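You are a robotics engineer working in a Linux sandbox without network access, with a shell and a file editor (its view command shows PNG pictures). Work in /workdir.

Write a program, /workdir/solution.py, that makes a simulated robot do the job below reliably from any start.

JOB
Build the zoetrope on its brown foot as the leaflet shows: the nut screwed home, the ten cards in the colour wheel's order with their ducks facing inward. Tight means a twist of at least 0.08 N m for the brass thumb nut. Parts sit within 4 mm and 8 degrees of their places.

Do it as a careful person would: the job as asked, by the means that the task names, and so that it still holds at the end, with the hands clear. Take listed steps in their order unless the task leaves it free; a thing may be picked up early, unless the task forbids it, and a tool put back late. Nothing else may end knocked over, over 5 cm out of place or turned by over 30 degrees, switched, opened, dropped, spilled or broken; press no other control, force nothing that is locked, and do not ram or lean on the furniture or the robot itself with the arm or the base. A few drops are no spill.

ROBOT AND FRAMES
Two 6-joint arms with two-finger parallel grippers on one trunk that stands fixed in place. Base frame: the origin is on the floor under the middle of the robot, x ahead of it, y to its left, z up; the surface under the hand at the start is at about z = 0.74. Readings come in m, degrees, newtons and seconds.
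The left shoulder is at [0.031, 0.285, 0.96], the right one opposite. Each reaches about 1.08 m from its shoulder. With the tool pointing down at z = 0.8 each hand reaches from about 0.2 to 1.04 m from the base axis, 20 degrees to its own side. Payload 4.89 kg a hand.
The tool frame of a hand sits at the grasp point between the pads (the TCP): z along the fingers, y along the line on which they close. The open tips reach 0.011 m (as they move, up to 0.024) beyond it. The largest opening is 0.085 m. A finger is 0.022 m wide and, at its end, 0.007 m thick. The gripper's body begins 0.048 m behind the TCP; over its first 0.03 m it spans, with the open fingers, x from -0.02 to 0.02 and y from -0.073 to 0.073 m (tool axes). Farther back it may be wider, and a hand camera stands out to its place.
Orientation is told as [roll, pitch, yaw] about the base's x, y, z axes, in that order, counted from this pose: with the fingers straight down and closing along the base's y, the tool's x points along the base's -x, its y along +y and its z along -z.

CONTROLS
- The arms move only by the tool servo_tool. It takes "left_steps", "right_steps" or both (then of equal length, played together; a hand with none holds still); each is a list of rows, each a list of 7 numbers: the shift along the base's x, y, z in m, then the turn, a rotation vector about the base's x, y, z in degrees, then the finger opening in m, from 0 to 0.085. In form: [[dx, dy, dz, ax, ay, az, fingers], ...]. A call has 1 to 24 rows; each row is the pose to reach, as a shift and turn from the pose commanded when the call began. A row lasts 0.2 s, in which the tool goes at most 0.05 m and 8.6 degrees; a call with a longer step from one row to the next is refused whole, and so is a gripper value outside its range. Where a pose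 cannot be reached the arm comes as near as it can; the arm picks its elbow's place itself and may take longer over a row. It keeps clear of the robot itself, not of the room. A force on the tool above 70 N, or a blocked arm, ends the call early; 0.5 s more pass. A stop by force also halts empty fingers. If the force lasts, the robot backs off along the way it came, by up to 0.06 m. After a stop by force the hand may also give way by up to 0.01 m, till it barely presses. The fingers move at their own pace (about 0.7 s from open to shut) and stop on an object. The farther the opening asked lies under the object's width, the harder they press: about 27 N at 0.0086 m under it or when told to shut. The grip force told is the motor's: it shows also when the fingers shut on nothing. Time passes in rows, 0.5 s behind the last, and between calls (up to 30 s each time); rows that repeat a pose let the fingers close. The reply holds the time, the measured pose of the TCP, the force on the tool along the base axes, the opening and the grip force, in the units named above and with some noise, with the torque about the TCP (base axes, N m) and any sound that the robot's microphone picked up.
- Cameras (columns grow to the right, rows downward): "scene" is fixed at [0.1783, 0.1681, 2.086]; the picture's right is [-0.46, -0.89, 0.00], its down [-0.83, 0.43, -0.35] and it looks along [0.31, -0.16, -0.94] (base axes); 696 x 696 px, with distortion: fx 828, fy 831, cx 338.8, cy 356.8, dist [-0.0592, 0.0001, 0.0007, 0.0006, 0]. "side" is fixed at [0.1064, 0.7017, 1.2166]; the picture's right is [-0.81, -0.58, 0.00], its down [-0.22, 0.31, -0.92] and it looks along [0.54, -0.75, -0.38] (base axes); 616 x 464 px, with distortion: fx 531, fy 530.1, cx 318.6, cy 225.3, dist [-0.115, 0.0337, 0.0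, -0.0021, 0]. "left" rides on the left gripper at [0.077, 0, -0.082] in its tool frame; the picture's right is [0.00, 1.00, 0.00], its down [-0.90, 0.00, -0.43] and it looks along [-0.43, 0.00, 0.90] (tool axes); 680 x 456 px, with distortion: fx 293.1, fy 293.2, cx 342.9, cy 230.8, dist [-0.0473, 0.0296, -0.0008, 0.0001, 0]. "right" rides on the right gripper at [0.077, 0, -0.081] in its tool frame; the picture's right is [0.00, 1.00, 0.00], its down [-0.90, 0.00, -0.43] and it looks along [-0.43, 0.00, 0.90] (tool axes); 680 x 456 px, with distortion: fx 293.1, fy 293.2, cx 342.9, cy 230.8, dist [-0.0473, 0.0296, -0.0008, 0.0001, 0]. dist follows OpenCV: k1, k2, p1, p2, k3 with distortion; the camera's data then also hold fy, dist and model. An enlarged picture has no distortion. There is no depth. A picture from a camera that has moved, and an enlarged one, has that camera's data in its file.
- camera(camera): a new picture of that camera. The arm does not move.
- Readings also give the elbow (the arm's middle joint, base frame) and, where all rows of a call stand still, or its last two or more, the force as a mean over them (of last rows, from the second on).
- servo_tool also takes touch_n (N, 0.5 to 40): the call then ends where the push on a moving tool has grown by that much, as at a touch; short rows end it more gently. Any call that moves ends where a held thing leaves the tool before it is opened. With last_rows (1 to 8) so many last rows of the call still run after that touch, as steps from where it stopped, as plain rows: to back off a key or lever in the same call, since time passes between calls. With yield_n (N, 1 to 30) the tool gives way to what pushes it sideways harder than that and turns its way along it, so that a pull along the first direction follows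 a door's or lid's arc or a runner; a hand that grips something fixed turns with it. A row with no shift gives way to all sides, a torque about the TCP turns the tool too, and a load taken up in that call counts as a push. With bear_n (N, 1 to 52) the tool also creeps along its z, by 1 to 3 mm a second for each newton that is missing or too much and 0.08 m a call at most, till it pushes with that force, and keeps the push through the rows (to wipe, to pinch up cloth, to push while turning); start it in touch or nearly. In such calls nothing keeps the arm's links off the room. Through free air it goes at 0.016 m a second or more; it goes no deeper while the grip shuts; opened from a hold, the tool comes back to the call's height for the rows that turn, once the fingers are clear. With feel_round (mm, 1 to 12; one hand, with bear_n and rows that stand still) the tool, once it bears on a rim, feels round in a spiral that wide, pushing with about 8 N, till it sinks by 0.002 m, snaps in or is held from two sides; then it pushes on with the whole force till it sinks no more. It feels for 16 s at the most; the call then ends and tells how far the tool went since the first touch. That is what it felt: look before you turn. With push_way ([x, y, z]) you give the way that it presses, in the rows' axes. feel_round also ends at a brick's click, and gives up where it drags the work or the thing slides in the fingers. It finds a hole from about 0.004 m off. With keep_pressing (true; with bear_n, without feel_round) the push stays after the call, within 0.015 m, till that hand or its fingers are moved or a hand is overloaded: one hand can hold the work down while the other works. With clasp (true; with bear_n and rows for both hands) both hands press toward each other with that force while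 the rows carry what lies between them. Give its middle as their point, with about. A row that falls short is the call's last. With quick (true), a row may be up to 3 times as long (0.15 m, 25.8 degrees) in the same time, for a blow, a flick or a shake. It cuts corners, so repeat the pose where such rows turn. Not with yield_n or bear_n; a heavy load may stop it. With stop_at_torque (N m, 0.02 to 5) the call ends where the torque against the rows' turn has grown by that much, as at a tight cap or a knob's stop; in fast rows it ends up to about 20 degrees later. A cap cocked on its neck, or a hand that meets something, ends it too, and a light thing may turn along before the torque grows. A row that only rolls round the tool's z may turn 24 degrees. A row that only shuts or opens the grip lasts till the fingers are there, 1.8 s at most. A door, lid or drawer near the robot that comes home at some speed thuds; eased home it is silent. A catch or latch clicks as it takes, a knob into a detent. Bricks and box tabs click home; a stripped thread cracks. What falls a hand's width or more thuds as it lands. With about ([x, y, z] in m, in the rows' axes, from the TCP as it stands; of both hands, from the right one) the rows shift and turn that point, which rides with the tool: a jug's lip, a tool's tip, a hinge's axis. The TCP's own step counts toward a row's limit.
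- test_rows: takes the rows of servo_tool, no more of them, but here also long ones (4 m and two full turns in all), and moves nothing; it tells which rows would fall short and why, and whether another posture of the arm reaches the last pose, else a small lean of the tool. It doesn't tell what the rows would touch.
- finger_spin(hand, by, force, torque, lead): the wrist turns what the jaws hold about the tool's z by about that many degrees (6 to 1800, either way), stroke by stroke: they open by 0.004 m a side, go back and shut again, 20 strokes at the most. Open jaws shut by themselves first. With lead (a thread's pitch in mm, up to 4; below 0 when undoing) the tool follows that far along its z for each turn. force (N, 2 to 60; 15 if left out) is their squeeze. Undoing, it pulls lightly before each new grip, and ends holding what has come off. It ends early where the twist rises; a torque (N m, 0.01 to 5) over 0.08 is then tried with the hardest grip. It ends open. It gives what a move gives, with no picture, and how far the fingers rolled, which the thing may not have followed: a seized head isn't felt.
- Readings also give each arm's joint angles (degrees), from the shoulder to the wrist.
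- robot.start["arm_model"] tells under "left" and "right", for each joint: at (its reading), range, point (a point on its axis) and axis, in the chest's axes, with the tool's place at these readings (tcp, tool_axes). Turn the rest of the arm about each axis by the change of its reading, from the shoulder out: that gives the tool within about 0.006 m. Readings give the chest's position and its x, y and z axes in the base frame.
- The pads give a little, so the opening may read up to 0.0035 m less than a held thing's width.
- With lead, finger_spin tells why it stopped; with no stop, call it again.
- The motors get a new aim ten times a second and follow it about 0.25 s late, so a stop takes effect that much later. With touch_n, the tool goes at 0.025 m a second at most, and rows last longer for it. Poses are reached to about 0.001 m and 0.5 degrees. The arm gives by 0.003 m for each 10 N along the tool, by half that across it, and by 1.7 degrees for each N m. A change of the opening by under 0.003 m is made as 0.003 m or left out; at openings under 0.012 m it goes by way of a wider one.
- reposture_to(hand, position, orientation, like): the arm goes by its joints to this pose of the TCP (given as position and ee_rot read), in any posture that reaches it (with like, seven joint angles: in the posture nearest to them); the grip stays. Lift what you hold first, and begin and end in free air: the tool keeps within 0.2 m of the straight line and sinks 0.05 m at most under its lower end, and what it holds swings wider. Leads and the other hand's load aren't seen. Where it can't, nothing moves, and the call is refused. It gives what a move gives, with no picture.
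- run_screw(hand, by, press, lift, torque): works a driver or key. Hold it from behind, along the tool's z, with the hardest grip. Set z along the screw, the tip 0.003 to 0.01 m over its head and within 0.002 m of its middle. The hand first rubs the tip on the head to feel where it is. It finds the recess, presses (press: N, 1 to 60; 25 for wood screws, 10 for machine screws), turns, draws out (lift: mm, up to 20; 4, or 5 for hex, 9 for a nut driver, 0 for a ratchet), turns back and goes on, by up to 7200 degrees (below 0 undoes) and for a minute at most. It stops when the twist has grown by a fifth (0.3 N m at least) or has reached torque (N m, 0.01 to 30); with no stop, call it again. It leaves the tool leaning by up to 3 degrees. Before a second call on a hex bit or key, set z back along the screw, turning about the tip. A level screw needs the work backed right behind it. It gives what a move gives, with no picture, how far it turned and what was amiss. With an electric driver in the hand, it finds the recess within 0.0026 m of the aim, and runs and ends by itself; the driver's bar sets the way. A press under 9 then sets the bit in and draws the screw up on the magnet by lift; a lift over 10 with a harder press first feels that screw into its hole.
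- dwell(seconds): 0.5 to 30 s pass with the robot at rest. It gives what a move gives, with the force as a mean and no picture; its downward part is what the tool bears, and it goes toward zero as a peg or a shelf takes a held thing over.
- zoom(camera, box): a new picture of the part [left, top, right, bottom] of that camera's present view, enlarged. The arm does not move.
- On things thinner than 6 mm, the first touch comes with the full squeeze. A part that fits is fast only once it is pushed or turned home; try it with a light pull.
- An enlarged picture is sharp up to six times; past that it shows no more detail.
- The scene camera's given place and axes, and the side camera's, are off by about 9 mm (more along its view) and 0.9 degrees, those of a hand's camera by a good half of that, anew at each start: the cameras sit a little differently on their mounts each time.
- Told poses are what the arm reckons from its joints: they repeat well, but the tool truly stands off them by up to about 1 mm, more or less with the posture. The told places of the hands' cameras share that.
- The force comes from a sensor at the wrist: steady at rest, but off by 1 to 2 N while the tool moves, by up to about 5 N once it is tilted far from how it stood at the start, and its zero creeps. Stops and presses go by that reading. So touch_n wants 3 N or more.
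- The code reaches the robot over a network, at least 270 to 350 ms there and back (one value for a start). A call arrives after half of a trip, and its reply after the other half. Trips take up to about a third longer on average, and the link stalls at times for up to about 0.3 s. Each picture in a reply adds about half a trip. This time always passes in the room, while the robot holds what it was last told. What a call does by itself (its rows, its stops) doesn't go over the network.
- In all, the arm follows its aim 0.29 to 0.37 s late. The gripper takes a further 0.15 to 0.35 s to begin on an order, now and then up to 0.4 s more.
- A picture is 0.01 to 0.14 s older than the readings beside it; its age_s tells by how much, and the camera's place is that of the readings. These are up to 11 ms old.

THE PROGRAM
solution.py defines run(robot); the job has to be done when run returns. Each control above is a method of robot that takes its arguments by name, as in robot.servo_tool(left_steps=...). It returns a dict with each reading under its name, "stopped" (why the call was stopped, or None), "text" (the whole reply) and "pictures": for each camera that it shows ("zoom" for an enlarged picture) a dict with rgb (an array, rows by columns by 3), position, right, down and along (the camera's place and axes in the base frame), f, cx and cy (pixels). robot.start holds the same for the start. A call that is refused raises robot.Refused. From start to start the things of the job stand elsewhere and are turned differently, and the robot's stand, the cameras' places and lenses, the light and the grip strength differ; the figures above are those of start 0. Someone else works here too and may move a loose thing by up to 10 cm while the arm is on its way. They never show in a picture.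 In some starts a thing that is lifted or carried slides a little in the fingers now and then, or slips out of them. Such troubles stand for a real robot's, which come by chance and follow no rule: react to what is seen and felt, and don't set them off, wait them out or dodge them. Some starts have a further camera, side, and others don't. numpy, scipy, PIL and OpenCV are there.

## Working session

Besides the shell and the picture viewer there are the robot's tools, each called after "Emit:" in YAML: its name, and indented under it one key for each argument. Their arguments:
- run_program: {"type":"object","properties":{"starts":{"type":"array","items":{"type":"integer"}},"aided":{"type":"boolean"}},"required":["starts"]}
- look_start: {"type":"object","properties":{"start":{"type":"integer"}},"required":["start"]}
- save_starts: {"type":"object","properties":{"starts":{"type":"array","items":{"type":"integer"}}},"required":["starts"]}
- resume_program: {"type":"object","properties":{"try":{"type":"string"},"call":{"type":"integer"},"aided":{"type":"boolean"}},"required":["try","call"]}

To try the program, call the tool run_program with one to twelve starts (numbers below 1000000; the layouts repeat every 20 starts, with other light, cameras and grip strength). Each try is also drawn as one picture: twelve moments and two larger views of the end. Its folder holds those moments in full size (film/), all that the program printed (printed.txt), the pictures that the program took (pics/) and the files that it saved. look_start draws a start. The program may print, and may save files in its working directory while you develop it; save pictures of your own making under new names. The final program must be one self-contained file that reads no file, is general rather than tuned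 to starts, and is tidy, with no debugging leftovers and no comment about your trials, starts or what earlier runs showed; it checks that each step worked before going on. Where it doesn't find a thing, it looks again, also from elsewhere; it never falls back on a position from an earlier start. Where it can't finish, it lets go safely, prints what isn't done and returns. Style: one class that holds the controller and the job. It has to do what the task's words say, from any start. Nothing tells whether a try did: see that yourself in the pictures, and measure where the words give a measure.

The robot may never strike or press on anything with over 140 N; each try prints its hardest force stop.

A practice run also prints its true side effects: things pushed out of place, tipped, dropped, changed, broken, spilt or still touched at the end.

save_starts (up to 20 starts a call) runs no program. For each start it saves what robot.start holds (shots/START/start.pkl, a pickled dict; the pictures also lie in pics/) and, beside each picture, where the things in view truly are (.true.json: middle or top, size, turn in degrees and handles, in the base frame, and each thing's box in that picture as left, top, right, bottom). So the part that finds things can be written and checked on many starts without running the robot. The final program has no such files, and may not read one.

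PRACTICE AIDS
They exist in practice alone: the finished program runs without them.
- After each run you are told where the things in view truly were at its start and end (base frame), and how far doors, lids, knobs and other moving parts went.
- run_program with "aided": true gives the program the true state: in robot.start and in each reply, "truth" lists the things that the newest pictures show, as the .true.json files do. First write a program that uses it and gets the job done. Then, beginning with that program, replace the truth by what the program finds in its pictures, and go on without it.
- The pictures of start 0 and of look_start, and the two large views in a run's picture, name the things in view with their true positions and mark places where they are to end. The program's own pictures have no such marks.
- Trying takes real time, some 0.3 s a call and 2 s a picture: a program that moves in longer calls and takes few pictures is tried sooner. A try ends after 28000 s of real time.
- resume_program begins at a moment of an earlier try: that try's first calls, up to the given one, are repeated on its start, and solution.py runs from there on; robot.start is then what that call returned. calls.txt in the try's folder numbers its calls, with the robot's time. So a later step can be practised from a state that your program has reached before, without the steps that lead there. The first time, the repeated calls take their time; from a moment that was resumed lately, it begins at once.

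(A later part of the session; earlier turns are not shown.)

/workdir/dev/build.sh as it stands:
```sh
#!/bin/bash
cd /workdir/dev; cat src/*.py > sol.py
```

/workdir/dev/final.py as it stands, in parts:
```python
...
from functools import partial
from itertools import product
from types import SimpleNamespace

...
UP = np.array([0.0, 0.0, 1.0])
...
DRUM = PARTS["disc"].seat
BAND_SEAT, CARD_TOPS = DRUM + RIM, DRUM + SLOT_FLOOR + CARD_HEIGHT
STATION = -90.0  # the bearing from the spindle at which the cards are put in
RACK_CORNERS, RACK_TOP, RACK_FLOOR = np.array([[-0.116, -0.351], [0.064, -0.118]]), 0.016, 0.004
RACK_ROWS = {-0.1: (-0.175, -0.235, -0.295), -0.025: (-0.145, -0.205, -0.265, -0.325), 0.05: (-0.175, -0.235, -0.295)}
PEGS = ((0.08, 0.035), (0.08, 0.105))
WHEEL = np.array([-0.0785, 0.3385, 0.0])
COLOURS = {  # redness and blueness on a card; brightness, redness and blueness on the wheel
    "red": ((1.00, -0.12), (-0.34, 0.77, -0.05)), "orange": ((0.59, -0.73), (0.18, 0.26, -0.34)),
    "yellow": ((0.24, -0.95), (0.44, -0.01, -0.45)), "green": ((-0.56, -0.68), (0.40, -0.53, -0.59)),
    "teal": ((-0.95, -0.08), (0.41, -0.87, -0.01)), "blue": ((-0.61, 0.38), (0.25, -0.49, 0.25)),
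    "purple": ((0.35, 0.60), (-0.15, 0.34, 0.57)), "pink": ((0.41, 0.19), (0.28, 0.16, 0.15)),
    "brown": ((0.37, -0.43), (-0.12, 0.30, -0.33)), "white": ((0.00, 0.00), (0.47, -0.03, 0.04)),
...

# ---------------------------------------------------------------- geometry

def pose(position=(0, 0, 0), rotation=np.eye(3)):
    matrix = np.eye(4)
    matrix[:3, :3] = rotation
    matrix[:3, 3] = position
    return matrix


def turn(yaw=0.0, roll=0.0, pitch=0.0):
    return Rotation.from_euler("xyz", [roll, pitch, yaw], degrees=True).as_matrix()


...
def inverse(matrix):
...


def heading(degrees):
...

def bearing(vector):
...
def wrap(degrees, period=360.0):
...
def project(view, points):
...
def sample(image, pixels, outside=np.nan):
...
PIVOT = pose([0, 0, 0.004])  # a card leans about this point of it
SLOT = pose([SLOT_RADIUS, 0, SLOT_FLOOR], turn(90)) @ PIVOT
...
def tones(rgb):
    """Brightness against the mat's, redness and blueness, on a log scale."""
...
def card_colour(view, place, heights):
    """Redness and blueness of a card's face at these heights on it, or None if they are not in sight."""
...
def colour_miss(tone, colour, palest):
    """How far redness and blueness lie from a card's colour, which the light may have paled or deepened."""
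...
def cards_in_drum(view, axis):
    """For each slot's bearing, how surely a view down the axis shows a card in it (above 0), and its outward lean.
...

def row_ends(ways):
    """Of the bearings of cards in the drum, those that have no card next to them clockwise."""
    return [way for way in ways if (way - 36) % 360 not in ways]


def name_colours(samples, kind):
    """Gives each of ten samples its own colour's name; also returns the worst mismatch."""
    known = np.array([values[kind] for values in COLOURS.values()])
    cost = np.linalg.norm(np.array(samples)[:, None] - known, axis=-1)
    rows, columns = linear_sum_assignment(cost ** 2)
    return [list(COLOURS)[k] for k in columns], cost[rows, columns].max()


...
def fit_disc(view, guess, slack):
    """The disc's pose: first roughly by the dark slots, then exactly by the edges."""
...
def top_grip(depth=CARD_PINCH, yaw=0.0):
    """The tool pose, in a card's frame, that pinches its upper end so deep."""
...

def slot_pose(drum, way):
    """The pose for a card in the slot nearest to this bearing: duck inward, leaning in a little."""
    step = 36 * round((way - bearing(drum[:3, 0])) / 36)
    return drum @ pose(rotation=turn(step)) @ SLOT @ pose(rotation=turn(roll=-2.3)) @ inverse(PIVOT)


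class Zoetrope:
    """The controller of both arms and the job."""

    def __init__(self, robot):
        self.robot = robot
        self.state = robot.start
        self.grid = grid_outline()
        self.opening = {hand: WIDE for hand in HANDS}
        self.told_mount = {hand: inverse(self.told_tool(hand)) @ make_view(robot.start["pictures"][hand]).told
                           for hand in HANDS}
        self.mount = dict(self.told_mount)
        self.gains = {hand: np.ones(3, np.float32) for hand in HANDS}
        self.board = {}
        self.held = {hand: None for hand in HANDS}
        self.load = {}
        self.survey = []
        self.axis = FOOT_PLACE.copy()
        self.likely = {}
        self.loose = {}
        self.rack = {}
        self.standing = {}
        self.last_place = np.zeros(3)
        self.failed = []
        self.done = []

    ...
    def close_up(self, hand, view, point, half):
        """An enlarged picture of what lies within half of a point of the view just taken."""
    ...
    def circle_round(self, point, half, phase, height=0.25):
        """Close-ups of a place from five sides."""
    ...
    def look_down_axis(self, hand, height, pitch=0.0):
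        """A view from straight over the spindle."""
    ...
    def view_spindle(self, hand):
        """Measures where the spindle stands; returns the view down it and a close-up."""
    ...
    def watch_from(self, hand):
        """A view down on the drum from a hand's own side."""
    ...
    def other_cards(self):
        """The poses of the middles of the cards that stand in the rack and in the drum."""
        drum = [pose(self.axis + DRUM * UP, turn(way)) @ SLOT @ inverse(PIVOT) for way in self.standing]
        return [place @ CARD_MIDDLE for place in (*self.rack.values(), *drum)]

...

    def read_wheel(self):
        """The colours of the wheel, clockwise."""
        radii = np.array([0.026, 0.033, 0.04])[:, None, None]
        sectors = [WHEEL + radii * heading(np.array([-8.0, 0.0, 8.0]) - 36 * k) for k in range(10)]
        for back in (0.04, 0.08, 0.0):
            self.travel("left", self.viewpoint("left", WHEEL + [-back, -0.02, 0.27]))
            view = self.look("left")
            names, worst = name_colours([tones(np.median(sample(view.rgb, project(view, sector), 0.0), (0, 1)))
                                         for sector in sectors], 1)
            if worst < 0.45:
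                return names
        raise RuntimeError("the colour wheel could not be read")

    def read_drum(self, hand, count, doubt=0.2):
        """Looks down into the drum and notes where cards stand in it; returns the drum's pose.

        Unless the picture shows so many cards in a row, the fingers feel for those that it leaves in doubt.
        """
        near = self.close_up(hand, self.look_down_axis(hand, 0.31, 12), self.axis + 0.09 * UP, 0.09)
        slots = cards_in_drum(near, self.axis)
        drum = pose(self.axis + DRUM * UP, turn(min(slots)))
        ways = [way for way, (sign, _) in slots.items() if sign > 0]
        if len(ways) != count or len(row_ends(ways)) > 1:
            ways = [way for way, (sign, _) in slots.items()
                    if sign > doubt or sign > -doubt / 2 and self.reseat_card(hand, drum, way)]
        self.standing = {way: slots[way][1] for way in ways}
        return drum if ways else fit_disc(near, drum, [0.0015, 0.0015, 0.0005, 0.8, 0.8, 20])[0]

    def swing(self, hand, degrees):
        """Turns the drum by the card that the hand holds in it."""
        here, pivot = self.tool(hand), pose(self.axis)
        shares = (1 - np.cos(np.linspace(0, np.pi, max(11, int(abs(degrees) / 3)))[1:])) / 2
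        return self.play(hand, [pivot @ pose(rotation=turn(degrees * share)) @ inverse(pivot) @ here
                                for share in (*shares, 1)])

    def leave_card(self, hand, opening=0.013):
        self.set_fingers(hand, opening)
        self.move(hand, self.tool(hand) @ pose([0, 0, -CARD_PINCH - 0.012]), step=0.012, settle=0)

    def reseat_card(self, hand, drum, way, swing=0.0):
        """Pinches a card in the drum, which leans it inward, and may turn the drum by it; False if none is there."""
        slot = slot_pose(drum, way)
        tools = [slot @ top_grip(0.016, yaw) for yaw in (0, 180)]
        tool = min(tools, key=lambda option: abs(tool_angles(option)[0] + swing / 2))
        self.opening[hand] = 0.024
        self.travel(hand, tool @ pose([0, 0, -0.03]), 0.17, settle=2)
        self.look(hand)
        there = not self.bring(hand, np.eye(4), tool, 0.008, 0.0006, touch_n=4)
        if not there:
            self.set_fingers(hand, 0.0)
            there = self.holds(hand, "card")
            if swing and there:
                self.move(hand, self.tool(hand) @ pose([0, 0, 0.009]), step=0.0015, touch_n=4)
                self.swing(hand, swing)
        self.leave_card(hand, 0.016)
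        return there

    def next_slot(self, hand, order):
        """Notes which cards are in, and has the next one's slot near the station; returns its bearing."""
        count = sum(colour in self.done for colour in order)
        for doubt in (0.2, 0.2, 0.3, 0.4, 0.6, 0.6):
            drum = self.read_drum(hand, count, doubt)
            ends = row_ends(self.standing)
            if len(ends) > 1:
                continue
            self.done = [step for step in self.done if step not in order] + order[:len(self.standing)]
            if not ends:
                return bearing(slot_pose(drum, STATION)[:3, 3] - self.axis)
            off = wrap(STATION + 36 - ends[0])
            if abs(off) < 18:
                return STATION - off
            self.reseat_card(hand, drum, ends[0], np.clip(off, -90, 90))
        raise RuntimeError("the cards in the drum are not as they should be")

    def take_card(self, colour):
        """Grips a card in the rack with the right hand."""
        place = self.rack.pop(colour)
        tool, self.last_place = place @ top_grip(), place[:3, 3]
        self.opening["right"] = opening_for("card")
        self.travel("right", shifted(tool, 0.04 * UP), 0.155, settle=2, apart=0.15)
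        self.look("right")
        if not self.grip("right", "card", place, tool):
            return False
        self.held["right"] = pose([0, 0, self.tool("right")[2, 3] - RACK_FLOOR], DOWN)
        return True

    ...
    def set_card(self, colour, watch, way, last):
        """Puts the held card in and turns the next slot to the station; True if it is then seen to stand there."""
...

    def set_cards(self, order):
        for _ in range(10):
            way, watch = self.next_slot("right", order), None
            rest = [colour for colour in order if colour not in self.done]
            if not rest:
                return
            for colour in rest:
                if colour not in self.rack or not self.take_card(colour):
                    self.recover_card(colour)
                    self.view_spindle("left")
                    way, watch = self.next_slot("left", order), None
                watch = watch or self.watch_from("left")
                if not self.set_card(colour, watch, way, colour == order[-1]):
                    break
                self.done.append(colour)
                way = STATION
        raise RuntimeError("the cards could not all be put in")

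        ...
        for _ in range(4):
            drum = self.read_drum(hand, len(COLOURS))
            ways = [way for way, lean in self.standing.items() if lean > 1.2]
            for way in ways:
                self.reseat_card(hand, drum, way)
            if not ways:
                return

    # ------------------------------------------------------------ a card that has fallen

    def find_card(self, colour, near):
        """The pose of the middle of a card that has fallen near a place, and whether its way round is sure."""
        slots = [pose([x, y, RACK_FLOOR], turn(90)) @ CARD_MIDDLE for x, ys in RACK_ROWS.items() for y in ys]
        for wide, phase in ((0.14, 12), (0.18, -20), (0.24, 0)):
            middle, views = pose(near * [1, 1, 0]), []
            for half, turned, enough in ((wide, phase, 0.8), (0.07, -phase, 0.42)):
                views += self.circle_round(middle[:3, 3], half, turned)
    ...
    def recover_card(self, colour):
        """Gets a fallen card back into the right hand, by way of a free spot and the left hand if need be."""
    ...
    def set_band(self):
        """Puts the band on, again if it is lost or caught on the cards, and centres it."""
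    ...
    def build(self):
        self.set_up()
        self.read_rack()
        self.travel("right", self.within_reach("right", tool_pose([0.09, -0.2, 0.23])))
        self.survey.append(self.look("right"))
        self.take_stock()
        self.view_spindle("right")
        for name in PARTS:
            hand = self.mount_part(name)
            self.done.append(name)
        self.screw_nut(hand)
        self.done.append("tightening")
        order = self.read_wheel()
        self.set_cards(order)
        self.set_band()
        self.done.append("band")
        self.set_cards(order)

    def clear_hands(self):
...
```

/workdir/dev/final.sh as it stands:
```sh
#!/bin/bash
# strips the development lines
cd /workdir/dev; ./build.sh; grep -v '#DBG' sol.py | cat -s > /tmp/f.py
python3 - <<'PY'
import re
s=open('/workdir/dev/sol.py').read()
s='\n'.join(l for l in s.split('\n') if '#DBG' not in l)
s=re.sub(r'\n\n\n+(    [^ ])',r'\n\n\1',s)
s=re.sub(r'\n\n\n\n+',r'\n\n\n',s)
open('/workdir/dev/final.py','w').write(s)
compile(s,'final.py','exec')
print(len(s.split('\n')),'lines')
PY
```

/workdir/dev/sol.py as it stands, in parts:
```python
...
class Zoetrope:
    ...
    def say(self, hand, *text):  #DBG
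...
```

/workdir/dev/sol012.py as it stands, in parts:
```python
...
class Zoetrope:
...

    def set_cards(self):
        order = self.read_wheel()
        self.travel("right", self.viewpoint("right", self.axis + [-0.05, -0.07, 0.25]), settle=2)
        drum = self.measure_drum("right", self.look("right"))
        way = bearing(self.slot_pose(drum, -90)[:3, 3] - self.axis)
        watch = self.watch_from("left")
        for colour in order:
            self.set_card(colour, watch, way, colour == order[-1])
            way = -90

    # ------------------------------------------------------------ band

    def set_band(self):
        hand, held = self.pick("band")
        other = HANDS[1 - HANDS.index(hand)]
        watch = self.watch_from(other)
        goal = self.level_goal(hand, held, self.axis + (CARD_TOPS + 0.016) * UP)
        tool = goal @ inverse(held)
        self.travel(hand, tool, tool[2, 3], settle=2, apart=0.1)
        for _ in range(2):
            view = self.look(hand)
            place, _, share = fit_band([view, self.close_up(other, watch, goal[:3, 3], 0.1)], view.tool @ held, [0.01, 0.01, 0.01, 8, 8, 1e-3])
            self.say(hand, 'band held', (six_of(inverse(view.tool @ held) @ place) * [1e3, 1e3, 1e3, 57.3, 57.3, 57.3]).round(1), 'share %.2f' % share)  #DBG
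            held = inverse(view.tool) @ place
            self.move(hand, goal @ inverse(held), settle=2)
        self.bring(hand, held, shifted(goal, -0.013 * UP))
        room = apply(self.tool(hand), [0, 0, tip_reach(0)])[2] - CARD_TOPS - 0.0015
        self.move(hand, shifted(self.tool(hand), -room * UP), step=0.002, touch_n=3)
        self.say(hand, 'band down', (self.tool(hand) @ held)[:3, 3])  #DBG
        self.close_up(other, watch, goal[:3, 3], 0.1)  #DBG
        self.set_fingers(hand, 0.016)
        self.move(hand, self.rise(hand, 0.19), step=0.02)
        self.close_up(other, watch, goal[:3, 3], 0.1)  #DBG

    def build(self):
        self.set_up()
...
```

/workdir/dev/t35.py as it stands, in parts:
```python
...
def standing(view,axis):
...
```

```bash
cd /workdir/dev; grep -h "^rack" /workdir/runs/*/dbg.txt /workdir/runs/*/printed.txt 2>/dev/null | awk '{print $NF}' | sort -n | awk '{a[NR]=$1} END{print NR, a[int(NR/2)], a[NR-5],a[NR-3],a[NR-1],a[NR]}'; grep -h "^rack" /workdir/runs/0[1-3]*/dbg.txt | sed 's/] .*//' | sort | uniq -c | cut -c1-130; cat > /tmp/e.py <<'EOF'
import os; os.chdir('/workdir/dev')
H,P,S,R,J=['src/%s.py'%n for n in ('a_head','a_parts','a_search','b_robot','c_job')]
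def rep(f,a,b):
    s=open(f).read(); assert s.count(a)==1,(f,a,s.count(a)); open(f,'w').write(s.replace(a,b))
def cut(f,a,b,new):
    s=open(f).read(); assert s.count(a)==1,(f,a); i=s.index(a); j=s.index(b,i); open(f,'w').write(s[:i]+new+s[j:])
cut(H,'COLOURS = {','\n\n\n# ------','''COLOURS = {  # redness and blueness on a card; brightness, redness and blueness on the wheel, against its mean
    "red": ((1.00, -0.12), (-0.48, 0.76, 0.04)), "orange": ((0.59, -0.73), (-0.02, 0.32, -0.31)),
    "yellow": ((0.24, -0.95), (0.24, 0.05, -0.52)), "green": ((-0.56, -0.68), (0.19, -0.50, -0.42)),
    "teal": ((-0.95, -0.08), (0.20, -0.83, 0.07)), "blue": ((-0.61, 0.38), (0.05, -0.51, 0.37)),
    "purple": ((0.35, 0.60), (-0.30, 0.28, 0.59)), "pink": ((0.41, 0.19), (0.07, 0.22, 0.24)),
    "brown": ((0.37, -0.43), (-0.25, 0.23, -0.17)), "white": ((0.00, 0.00), (0.32, -0.03, 0.12)),
}''')
cut(P,'def row_ends(ways):','def name_colours','''def standing_card(axis, way, lean=0.0):
    """The pose of a card in the drum's slot at this bearing, leaning outward by so many degrees."""
    return pose(axis + DRUM * UP, turn(way)) @ SLOT @ pose(rotation=turn(roll=lean)) @ inverse(PIVOT)


def wheel_tones(view):
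    """The tones of the wheel's sectors, clockwise, at a standard contrast whatever the glare."""
    radii = np.array([0.026, 0.033, 0.04])[:, None, None]
    sectors = (WHEEL + radii * heading(np.array([-8.0, 0.0, 8.0]) - 36 * k) for k in range(10))
    seen = np.array([tones(np.median(sample(view.rgb, project(view, sector), 0.0), (0, 1))) for sector in sectors])
    seen -= seen.mean(0)
    return np.c_[0.25 * seen[:, 0] / (seen[:, 0].std() + 1e-6), 0.4 * seen[:, 1:] / (seen[:, 1:].std() + 1e-6)]


''')
cut(R,'def slot_pose(drum, way):','class Zoetrope','''def slot_pose(drum, way):
    """The pose for a card in the slot nearest to this bearing: duck inward, leaning in a little."""
    step = 36 * round((way - bearing(drum[:3, 0])) / 36)
    return drum @ pose(rotation=turn(step)) @ SLOT @ pose(rotation=turn(roll=SEATED_LEAN)) @ inverse(PIVOT)


''')
rep(H,'STATION = -90.0  # the bearing from the spindle at which the cards are put in\n','STATION = -90.0  # the bearing from the spindle at which the cards are put in\nSEATED_LEAN = -2.3\n')
rep(R,'''        self.rack = {}
        self.standing = {}
''','''        self.order = []
        self.rack = {}
        self.slots = {}
        self.standing = {}
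        self.fallen = {}
''')
rep(J,"        drum = [pose(self.axis + DRUM * UP, turn(way)) @ SLOT @ inverse(PIVOT) for way in self.standing]\n","        drum = [standing_card(self.axis, way) for way in self.standing]\n")
cut(J,'    def read_wheel(self):','    def swing(self, hand, degrees):','''    def read_wheel(self):
        """Notes the colours of the wheel, clockwise, once most views of it agree."""
        for phase in (0, 25, -25):
            readings = [name_colours(wheel_tones(view), 1) for view in self.circle_round(WHEEL, 0.06, phase)]
            names, worst = min(readings, key=lambda reading: reading[1])
            print('wheel', names, [(other == names, round(float(miss), 2)) for other, miss in readings])  #DBG
            if worst < 0.25 and sum(other == names for other, _ in readings) > 2:
                self.order = names
                return
        raise RuntimeError("the colour wheel could not be read")

    def name_slots(self, view, ways):
        """Of these bearings of slots, the one for the first colour: by the colours of the cards that stand."""
        seen = {way: card_colour(view, standing_card(self.axis, way, lean), (0.013, 0.015, 0.017))
                for way, lean in self.standing.items()}

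        def miss(first):
            named = [(self.order[(first - way) // 36 % 10], tone) for way, tone in seen.items()]
            return sum((colour in self.rack) + 0.1 * (colour not in self.done)
                       + (0 if tone is None else colour_miss(tone, colour, 0.8)) for colour, tone in named)

        print('   slot misses', np.sort([miss(way) for way in ways])[:3].round(2))  #DBG
        return min(ways, key=miss)

    def read_drum(self, hand):
        """Looks down into the drum and notes each colour's slot and the cards that stand in them.

        Unless the picture shows as many cards as were put in, the fingers feel for those that it leaves in doubt.
        """
        near = self.close_up(hand, self.look_down_axis(hand, 0.31, 12), self.axis + 0.09 * UP, 0.09)
        slots = cards_in_drum(near, self.axis)
        ways = [way for way, (sign, _) in slots.items() if sign > 0]
        if len(ways) != sum(colour in self.done for colour in COLOURS):
            ways = [way for way, (sign, _) in slots.items() if sign > 0.3 or sign > -0.1 and self.reseat_card(hand, way)]
        self.standing = {way: slots[way][1] for way in ways}
        if ways:
            first = self.name_slots(near, slots)
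        else:
            drum = fit_disc(near, pose(self.axis + DRUM * UP, turn(min(slots))), [0.0015, 0.0015, 0.0005, 0.8, 0.8, 20])
            first = bearing(drum[0][:3, 0])
        self.slots = {colour: (first - 36 * k) % 360 for k, colour in enumerate(self.order)}
        self.done = [step for step in self.done if step not in COLOURS]
        self.done += [colour for colour, way in self.slots.items() if way in ways and colour not in self.rack]
        self.say(hand, 'standing', {c: (w, float(self.standing[w])) for c, w in self.slots.items() if w in ways})  #DBG

''')
cut(J,'    def reseat_card(self, hand, drum, way, swing=0.0):','        tool = min(tools, key=lambda option','''    def reseat_card(self, hand, way, swing=0.0):
        """Pinches a card in the drum, which leans it inward, and may turn the drum by it; False if none is there."""
        tools = [standing_card(self.axis, way, SEATED_LEAN) @ top_grip(0.016, yaw) for yaw in (0, 180)]
''')
cut(J,'    def next_slot(self, hand, order):','    def take_card(self, colour):','''    def present_slot(self, hand, colour):
        """Turns the drum until a card's slot is near the station; returns that slot's bearing."""
        for _ in range(6):
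            off = wrap(STATION - self.slots[colour], 360 if self.standing else 36)
            if abs(off) <= 18:
                return STATION - off
            handle = min(self.standing, key=lambda way: (way - self.slots[colour] - 1) % 360)
            self.reseat_card(hand, handle, np.clip(off, -90, 90))
            self.read_drum(hand)
        raise RuntimeError("the drum could not be turned")

''')
cut(J,'    def set_cards(self, order):','    # ------------------------------------------------------------ a card that has fallen','''    def set_cards(self):
        """Puts in, in the wheel's order, every card that the drum lacks."""
        for _ in range(12):
            self.read_drum("right")
            rest = [colour for colour in self.order if colour not in self.done]
            if not rest:
                return
            way, watch = self.present_slot("right", rest[0]), None
            for colour in takewhile(rest.__contains__, self.order[self.order.index(rest[0]):]):
                if colour not in self.rack or not self.take_card(colour):
                    self.recover_card(colour)
                    self.view_spindle("left")
                    self.read_drum("left")
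                    way, watch = self.present_slot("left", colour), None
                watch = watch or self.watch_from("left")
                if not self.set_card(colour, watch, way, colour == rest[-1]):
                    self.say("right", 'ANOMALY', colour)  #DBG
                    self.fallen[colour] = self.last_place
                    break
                self.done.append(colour)
                self.fallen.pop(colour, None)
                way = STATION
        raise RuntimeError("the cards could not all be put in")

    def straighten_cards(self, hand):
        """Leans inward every card that leans out, where it would catch the band."""
        for _ in range(4):
            self.read_drum(hand)
            ways = [way for way, lean in self.standing.items() if lean > 1.2]
            for way in ways:
                self.reseat_card(hand, way)
            if not ways:
                return

''')
rep(J,"        tool, self.last_place = place @ top_grip(), place[:3, 3]\n","        tool, self.fallen[colour] = place @ top_grip(), place[:3, 3]\n")
rep(J,'''        for _ in range(10):
            middle, sure = self.find_card''','''        self.last_place = self.fallen.get(colour, self.axis)
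        for _ in range(10):
            middle, sure = self.find_card''')
rep(J,'''        order = self.read_wheel()
        self.set_cards(order)
        self.set_band()
        self.done.append("band")
        self.set_cards(order)
''','''        self.read_wheel()
        self.set_cards()
        self.set_band()
        self.done.append("band")
        self.set_cards()
''')
rep(H,'from itertools import product\n','from itertools import product, takewhile\n')
EOF
python3 /tmp/e.py; sed -i 's/self\.fallen/self.last_seen/g' src/*.py; ./final.sh; awk 'length>120' final.py; python3 /tmp/unused.py
```

```text
98 0.16 0.5 0.65 0.97 1.03
     95 rack ['green', 'pink', 'orange', 'blue', 'brown', 'teal', 'white', 'red', 'purple', 'yellow'
2062 lines
            ways = [way for way, (sign, _) in slots.items() if sign > 0.3 or sign > -0.1 and self.reseat_card(hand, way)]
unused top {'run'}
unused methods {'__init__'}
undefined self attrs set()
unused locals finder {'_scale'}
```

```bash
cd /workdir/dev && ls && awk 'length>120 {print FILENAME": "FNR": "$0}' src/*.py && cat build.sh final.sh && cat wrap034.py
```

```text
C.pkl
D.pkl
R.pkl
RF.pkl
__pycache__
bands.py
base.py
base2.py
build.sh
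calls.py
cams.pkl
cams9.pkl
cardset.py
d1.txt
d2.txt
data.py
dump.py
dump2.py
ed.py
edge_401.pkl
edge_407.pkl
edge_408.pkl
edge_409.pkl
edge_416.pkl
edge_418.pkl
fal.py
final.py
final.sh
final_027.py
final_032.py
grab.py
harness.py
lean.py
m.jpg
m2.jpg
mont.py
nut.py
o1.png
o1.txt
o16.png
o2.txt
o3.png
rows.pkl
scene_0.jpg
scene_12.jpg
scene_18.jpg
scene_6.jpg
set2_221.pkl
set2_222.pkl
set2_223.pkl
set2_224.pkl
set2_226.pkl
set2_228.pkl
set2_230.pkl
set2_233.pkl
set2_238.pkl
set_221.pkl
set_222.pkl
set_223.pkl
set_224.pkl
set_226.pkl
set_228.pkl
set_229.pkl
set_230.pkl
set_231.pkl
set_233.pkl
set_238.pkl
sheet.py
show.sh
showr.sh
side_0.jpg
side_12.jpg
side_18.jpg
side_6.jpg
slides.py
sol.py
sol012.py
sol015.py
sol016.py
sol017.py
sol021.py
sol028.py
sol028b.py
sol030.py
sol031.py
sol033.py
sol034.py
sr.sh
src
src_018
src_021
src_029
src_031
src_034
src_old
t1.py
t10.py
t11.py
t12.py
t13.py
t14.py
t15.py
t16.py
t17.py
t18.py
t19.py
t2.py
t20.py
t21.py
t22.py
t23.py
t24.py
t25.py
t26.py
t27.py
t28.py
t29.py
t3.py
t30.py
t31.py
t32.py
t33.py
t34.py
t35.py
t36.py
t37.py
t38.py
t39.py
t4.py
t40.py
t41.py
t42.py
t43.py
t44.py
t45.py
t46.py
t47.py
t48.py
t49.py
t5.py
t50.py
t51.py
t52.py
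t53.py
t54.py
t55.py
t56.py
t57.py
t58.py
t59.py
t6.py
t60.py
t61.py
t62.py
t63.py
t64.py
t65.py
t66.py
t67.py
t68.py
t69.py
t7.py
t70.py
t71.py
t72.py
t8.py
t9.py
top_500.pkl
top_503.pkl
top_506.pkl
top_511.pkl
tr.py
vis.py
wrap016.py
wrap018.py
wrap021.py
wrap028.py
wrap029.py
wrap030.py
wrap031.py
wrap033.py
wrap034.py
src/a_parts.py: 100:     print('   cand', name, [((points[i, j][:2] * 1000).round().tolist(), floors[i, j], round(float(score[i, j]), 2)) for i, j in peaks[:3]])  #DBG
src/b_robot.py: 404:         print('[%d %.0fs]' % (getattr(self.robot, 'k', 0), l['time_s']), hand[0], *text, '| tcp', (t[:3, 3] * 1000).round(1), tool_angles(t).round(1), 'F', l[hand + '_wrist_force'], 'w', l[hand + '_grip_width'])  #DBG
src/c_job.py: 40:         self.say(hand, 'measure', name, (place[:3, 3] * 1000).round(1), 'tilt %.1f share %.2f' % (tilt_of(place), share), np.round([f[2] for f in fits], 2))  #DBG
src/c_job.py: 62:             self.say("right", 'search', name, (near * 1000).round(1), 'tilt %.1f share %.2f' % (tilt_of(place), share))  #DBG
src/c_job.py: 187:         if best and best.name == name: print('plan', name, len(options), best and (best.hand, tool_angles(best.tool).round(), 'cost %.2f clear %.1f spare %.0f' % (best.cost, 1000 * best.room, 1000 * self.spare_reach(best.hand, best.tool))))  #DBG
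src/c_job.py: 337:         self.say(hand, 'held', name, (six_of(inverse(guess) @ place) * [1e3, 1e3, 1e3, 57.3, 57.3, 57.3]).round(1), 'share %.2f' % share)  #DBG
src/c_job.py: 390:         self.say(hand, 'on spindle', name, (place[:3, 3] * 1000).round(1), 'tilt %.1f share %.2f' % (tilt_of(place), share))  #DBG
src/c_job.py: 505:             ways = [way for way, (sign, _) in slots.items() if sign > 0.3 or sign > -0.1 and self.reseat_card(hand, way)]
src/c_job.py: 576:         self.say("right", 'card', (six_of(inverse(guess) @ place) * [1e3, 1e3, 1e3, 57.3, 57.3, 57.3]).round(1), 'share %.2f' % share)  #DBG
src/c_job.py: 591:             self.say(hand, 'drum', (drum[:3, 3] * 1000).round(1), 'yaw %.1f tilt %.1f' % (wrap(bearing(drum[:3, 0]) - way, 36), tilt_of(drum)))  #DBG
src/c_job.py: 722:         self.say(hand, 'band held', (six_of(inverse(guess) @ place) * [1e3, 1e3, 1e3, 57.3, 57.3, 57.3]).round(1), (place[:3, 3] * 1000).round(1), 'tilt %.1f share %.2f' % (tilt_of(place), share))  #DBG
src/c_job.py: 768:         self.say("right", 'band on drum', (place[:3, 3] * 1000).round(1), 'tilt %.1f share %.2f' % (tilt_of(place), share))  #DBG
#!/bin/bash
cd /workdir/dev; cat src/*.py > sol.py
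#!/bin/bash
# strips the development lines
cd /workdir/dev; ./build.sh; grep -v '#DBG' sol.py | cat -s > /tmp/f.py
python3 - <<'PY'
import re
s=open('/workdir/dev/sol.py').read()
s='\n'.join(l for l in s.split('\n') if '#DBG' not in l)
s=re.sub(r'\n\n\n+(    [^ ])',r'\n\n\1',s)
s=re.sub(r'\n\n\n\n+',r'\n\n\n',s)
open('/workdir/dev/final.py','w').write(s)
compile(s,'final.py','exec')
print(len(s.split('\n')),'lines')
PY
import sys, traceback, pickle, copy
sys.path.insert(0,'/workdir/dev')
from sol034 import *
from harness import Rec, Dropper
np.set_printoptions(precision=4,suppress=True,linewidth=200,legacy='1.25')
NAMES=dict(bead='bearing bead',disc='drum disc',washer='thick washer',nut='brass thumb nut',band='drum band')
class Z(Zoetrope):
    drops=dict()
    def C(self):
        C=np.array(self.robot.truth['zoetrope foot']['centre'])-self.axis; C[2]=.756; return C
    def true(self,name):
        t=self.robot.truth.get(NAMES[name]); return t and ((np.array(t['centre'])-self.C())*1000).round().tolist()+[t['tilt']]
    def take(self,hand,name,*a):
        self.arm=name; return super().take(hand,name,*a)
    def take_card(self,colour):
        ok=super().take_card(colour)
        if ok and colour in self.cards: self.cards.remove(colour); self.dropper.hand='right'; self.dropper.left=int(self.rng.integers(8,26)); print('ARM',colour,self.dropper.left)
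        return ok
    def grip(self,hand,name,*a):
        ok=super().grip(hand,name,*a); arm,self.arm=getattr(self,'arm',None),None
        if ok and arm and self.drops.get(name):
            self.drops={**self.drops,name:self.drops[name]-1}; self.dropper.hand=hand; self.dropper.left=int(self.rng.integers(5,19)); print('ARM',name,self.dropper.left)
        return ok
    def set_fingers(self,hand,opening):
        self.dropper.left=None; super().set_fingers(hand,opening)
    def measure(self,hand,name,near):
        p=super().measure(hand,name,near); print('   TRUE',name,self.true(name)); return p
    def search_part(self,name,*a):
        p=super().search_part(name,*a); print('   TRUE',name,self.true(name)); return p
    def band_on_drum(self):
        p=super().band_on_drum(); print('   TRUE band',self.true('band'),'axis',(self.axis*1e3).round(1)); return p
    def mount_part(self,name):
        h=super().mount_part(name); print('MOUNTED',name,self.true(name)); return h
def run(robot):
    keep=sys.stdout; sys.stdout=open('dbg.txt','w',buffering=1); msg='ok'
    d=Dropper(robot); r=Rec(d); z=Z(r); z.dropper=d; z.rng=np.random.default_rng(int(abs(r.start['left_position'][0])*1e6+abs(r.start['right_position'][1])*1e4))
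    z.cards=[str(c) for c in z.rng.permutation(list(COLOURS))[:4]]
    try: z.run()
    except Exception as e: traceback.print_exc(file=sys.stdout); msg=repr(e)
    r.save(); sys.stdout=keep; print(msg, z.done[-1:])
```

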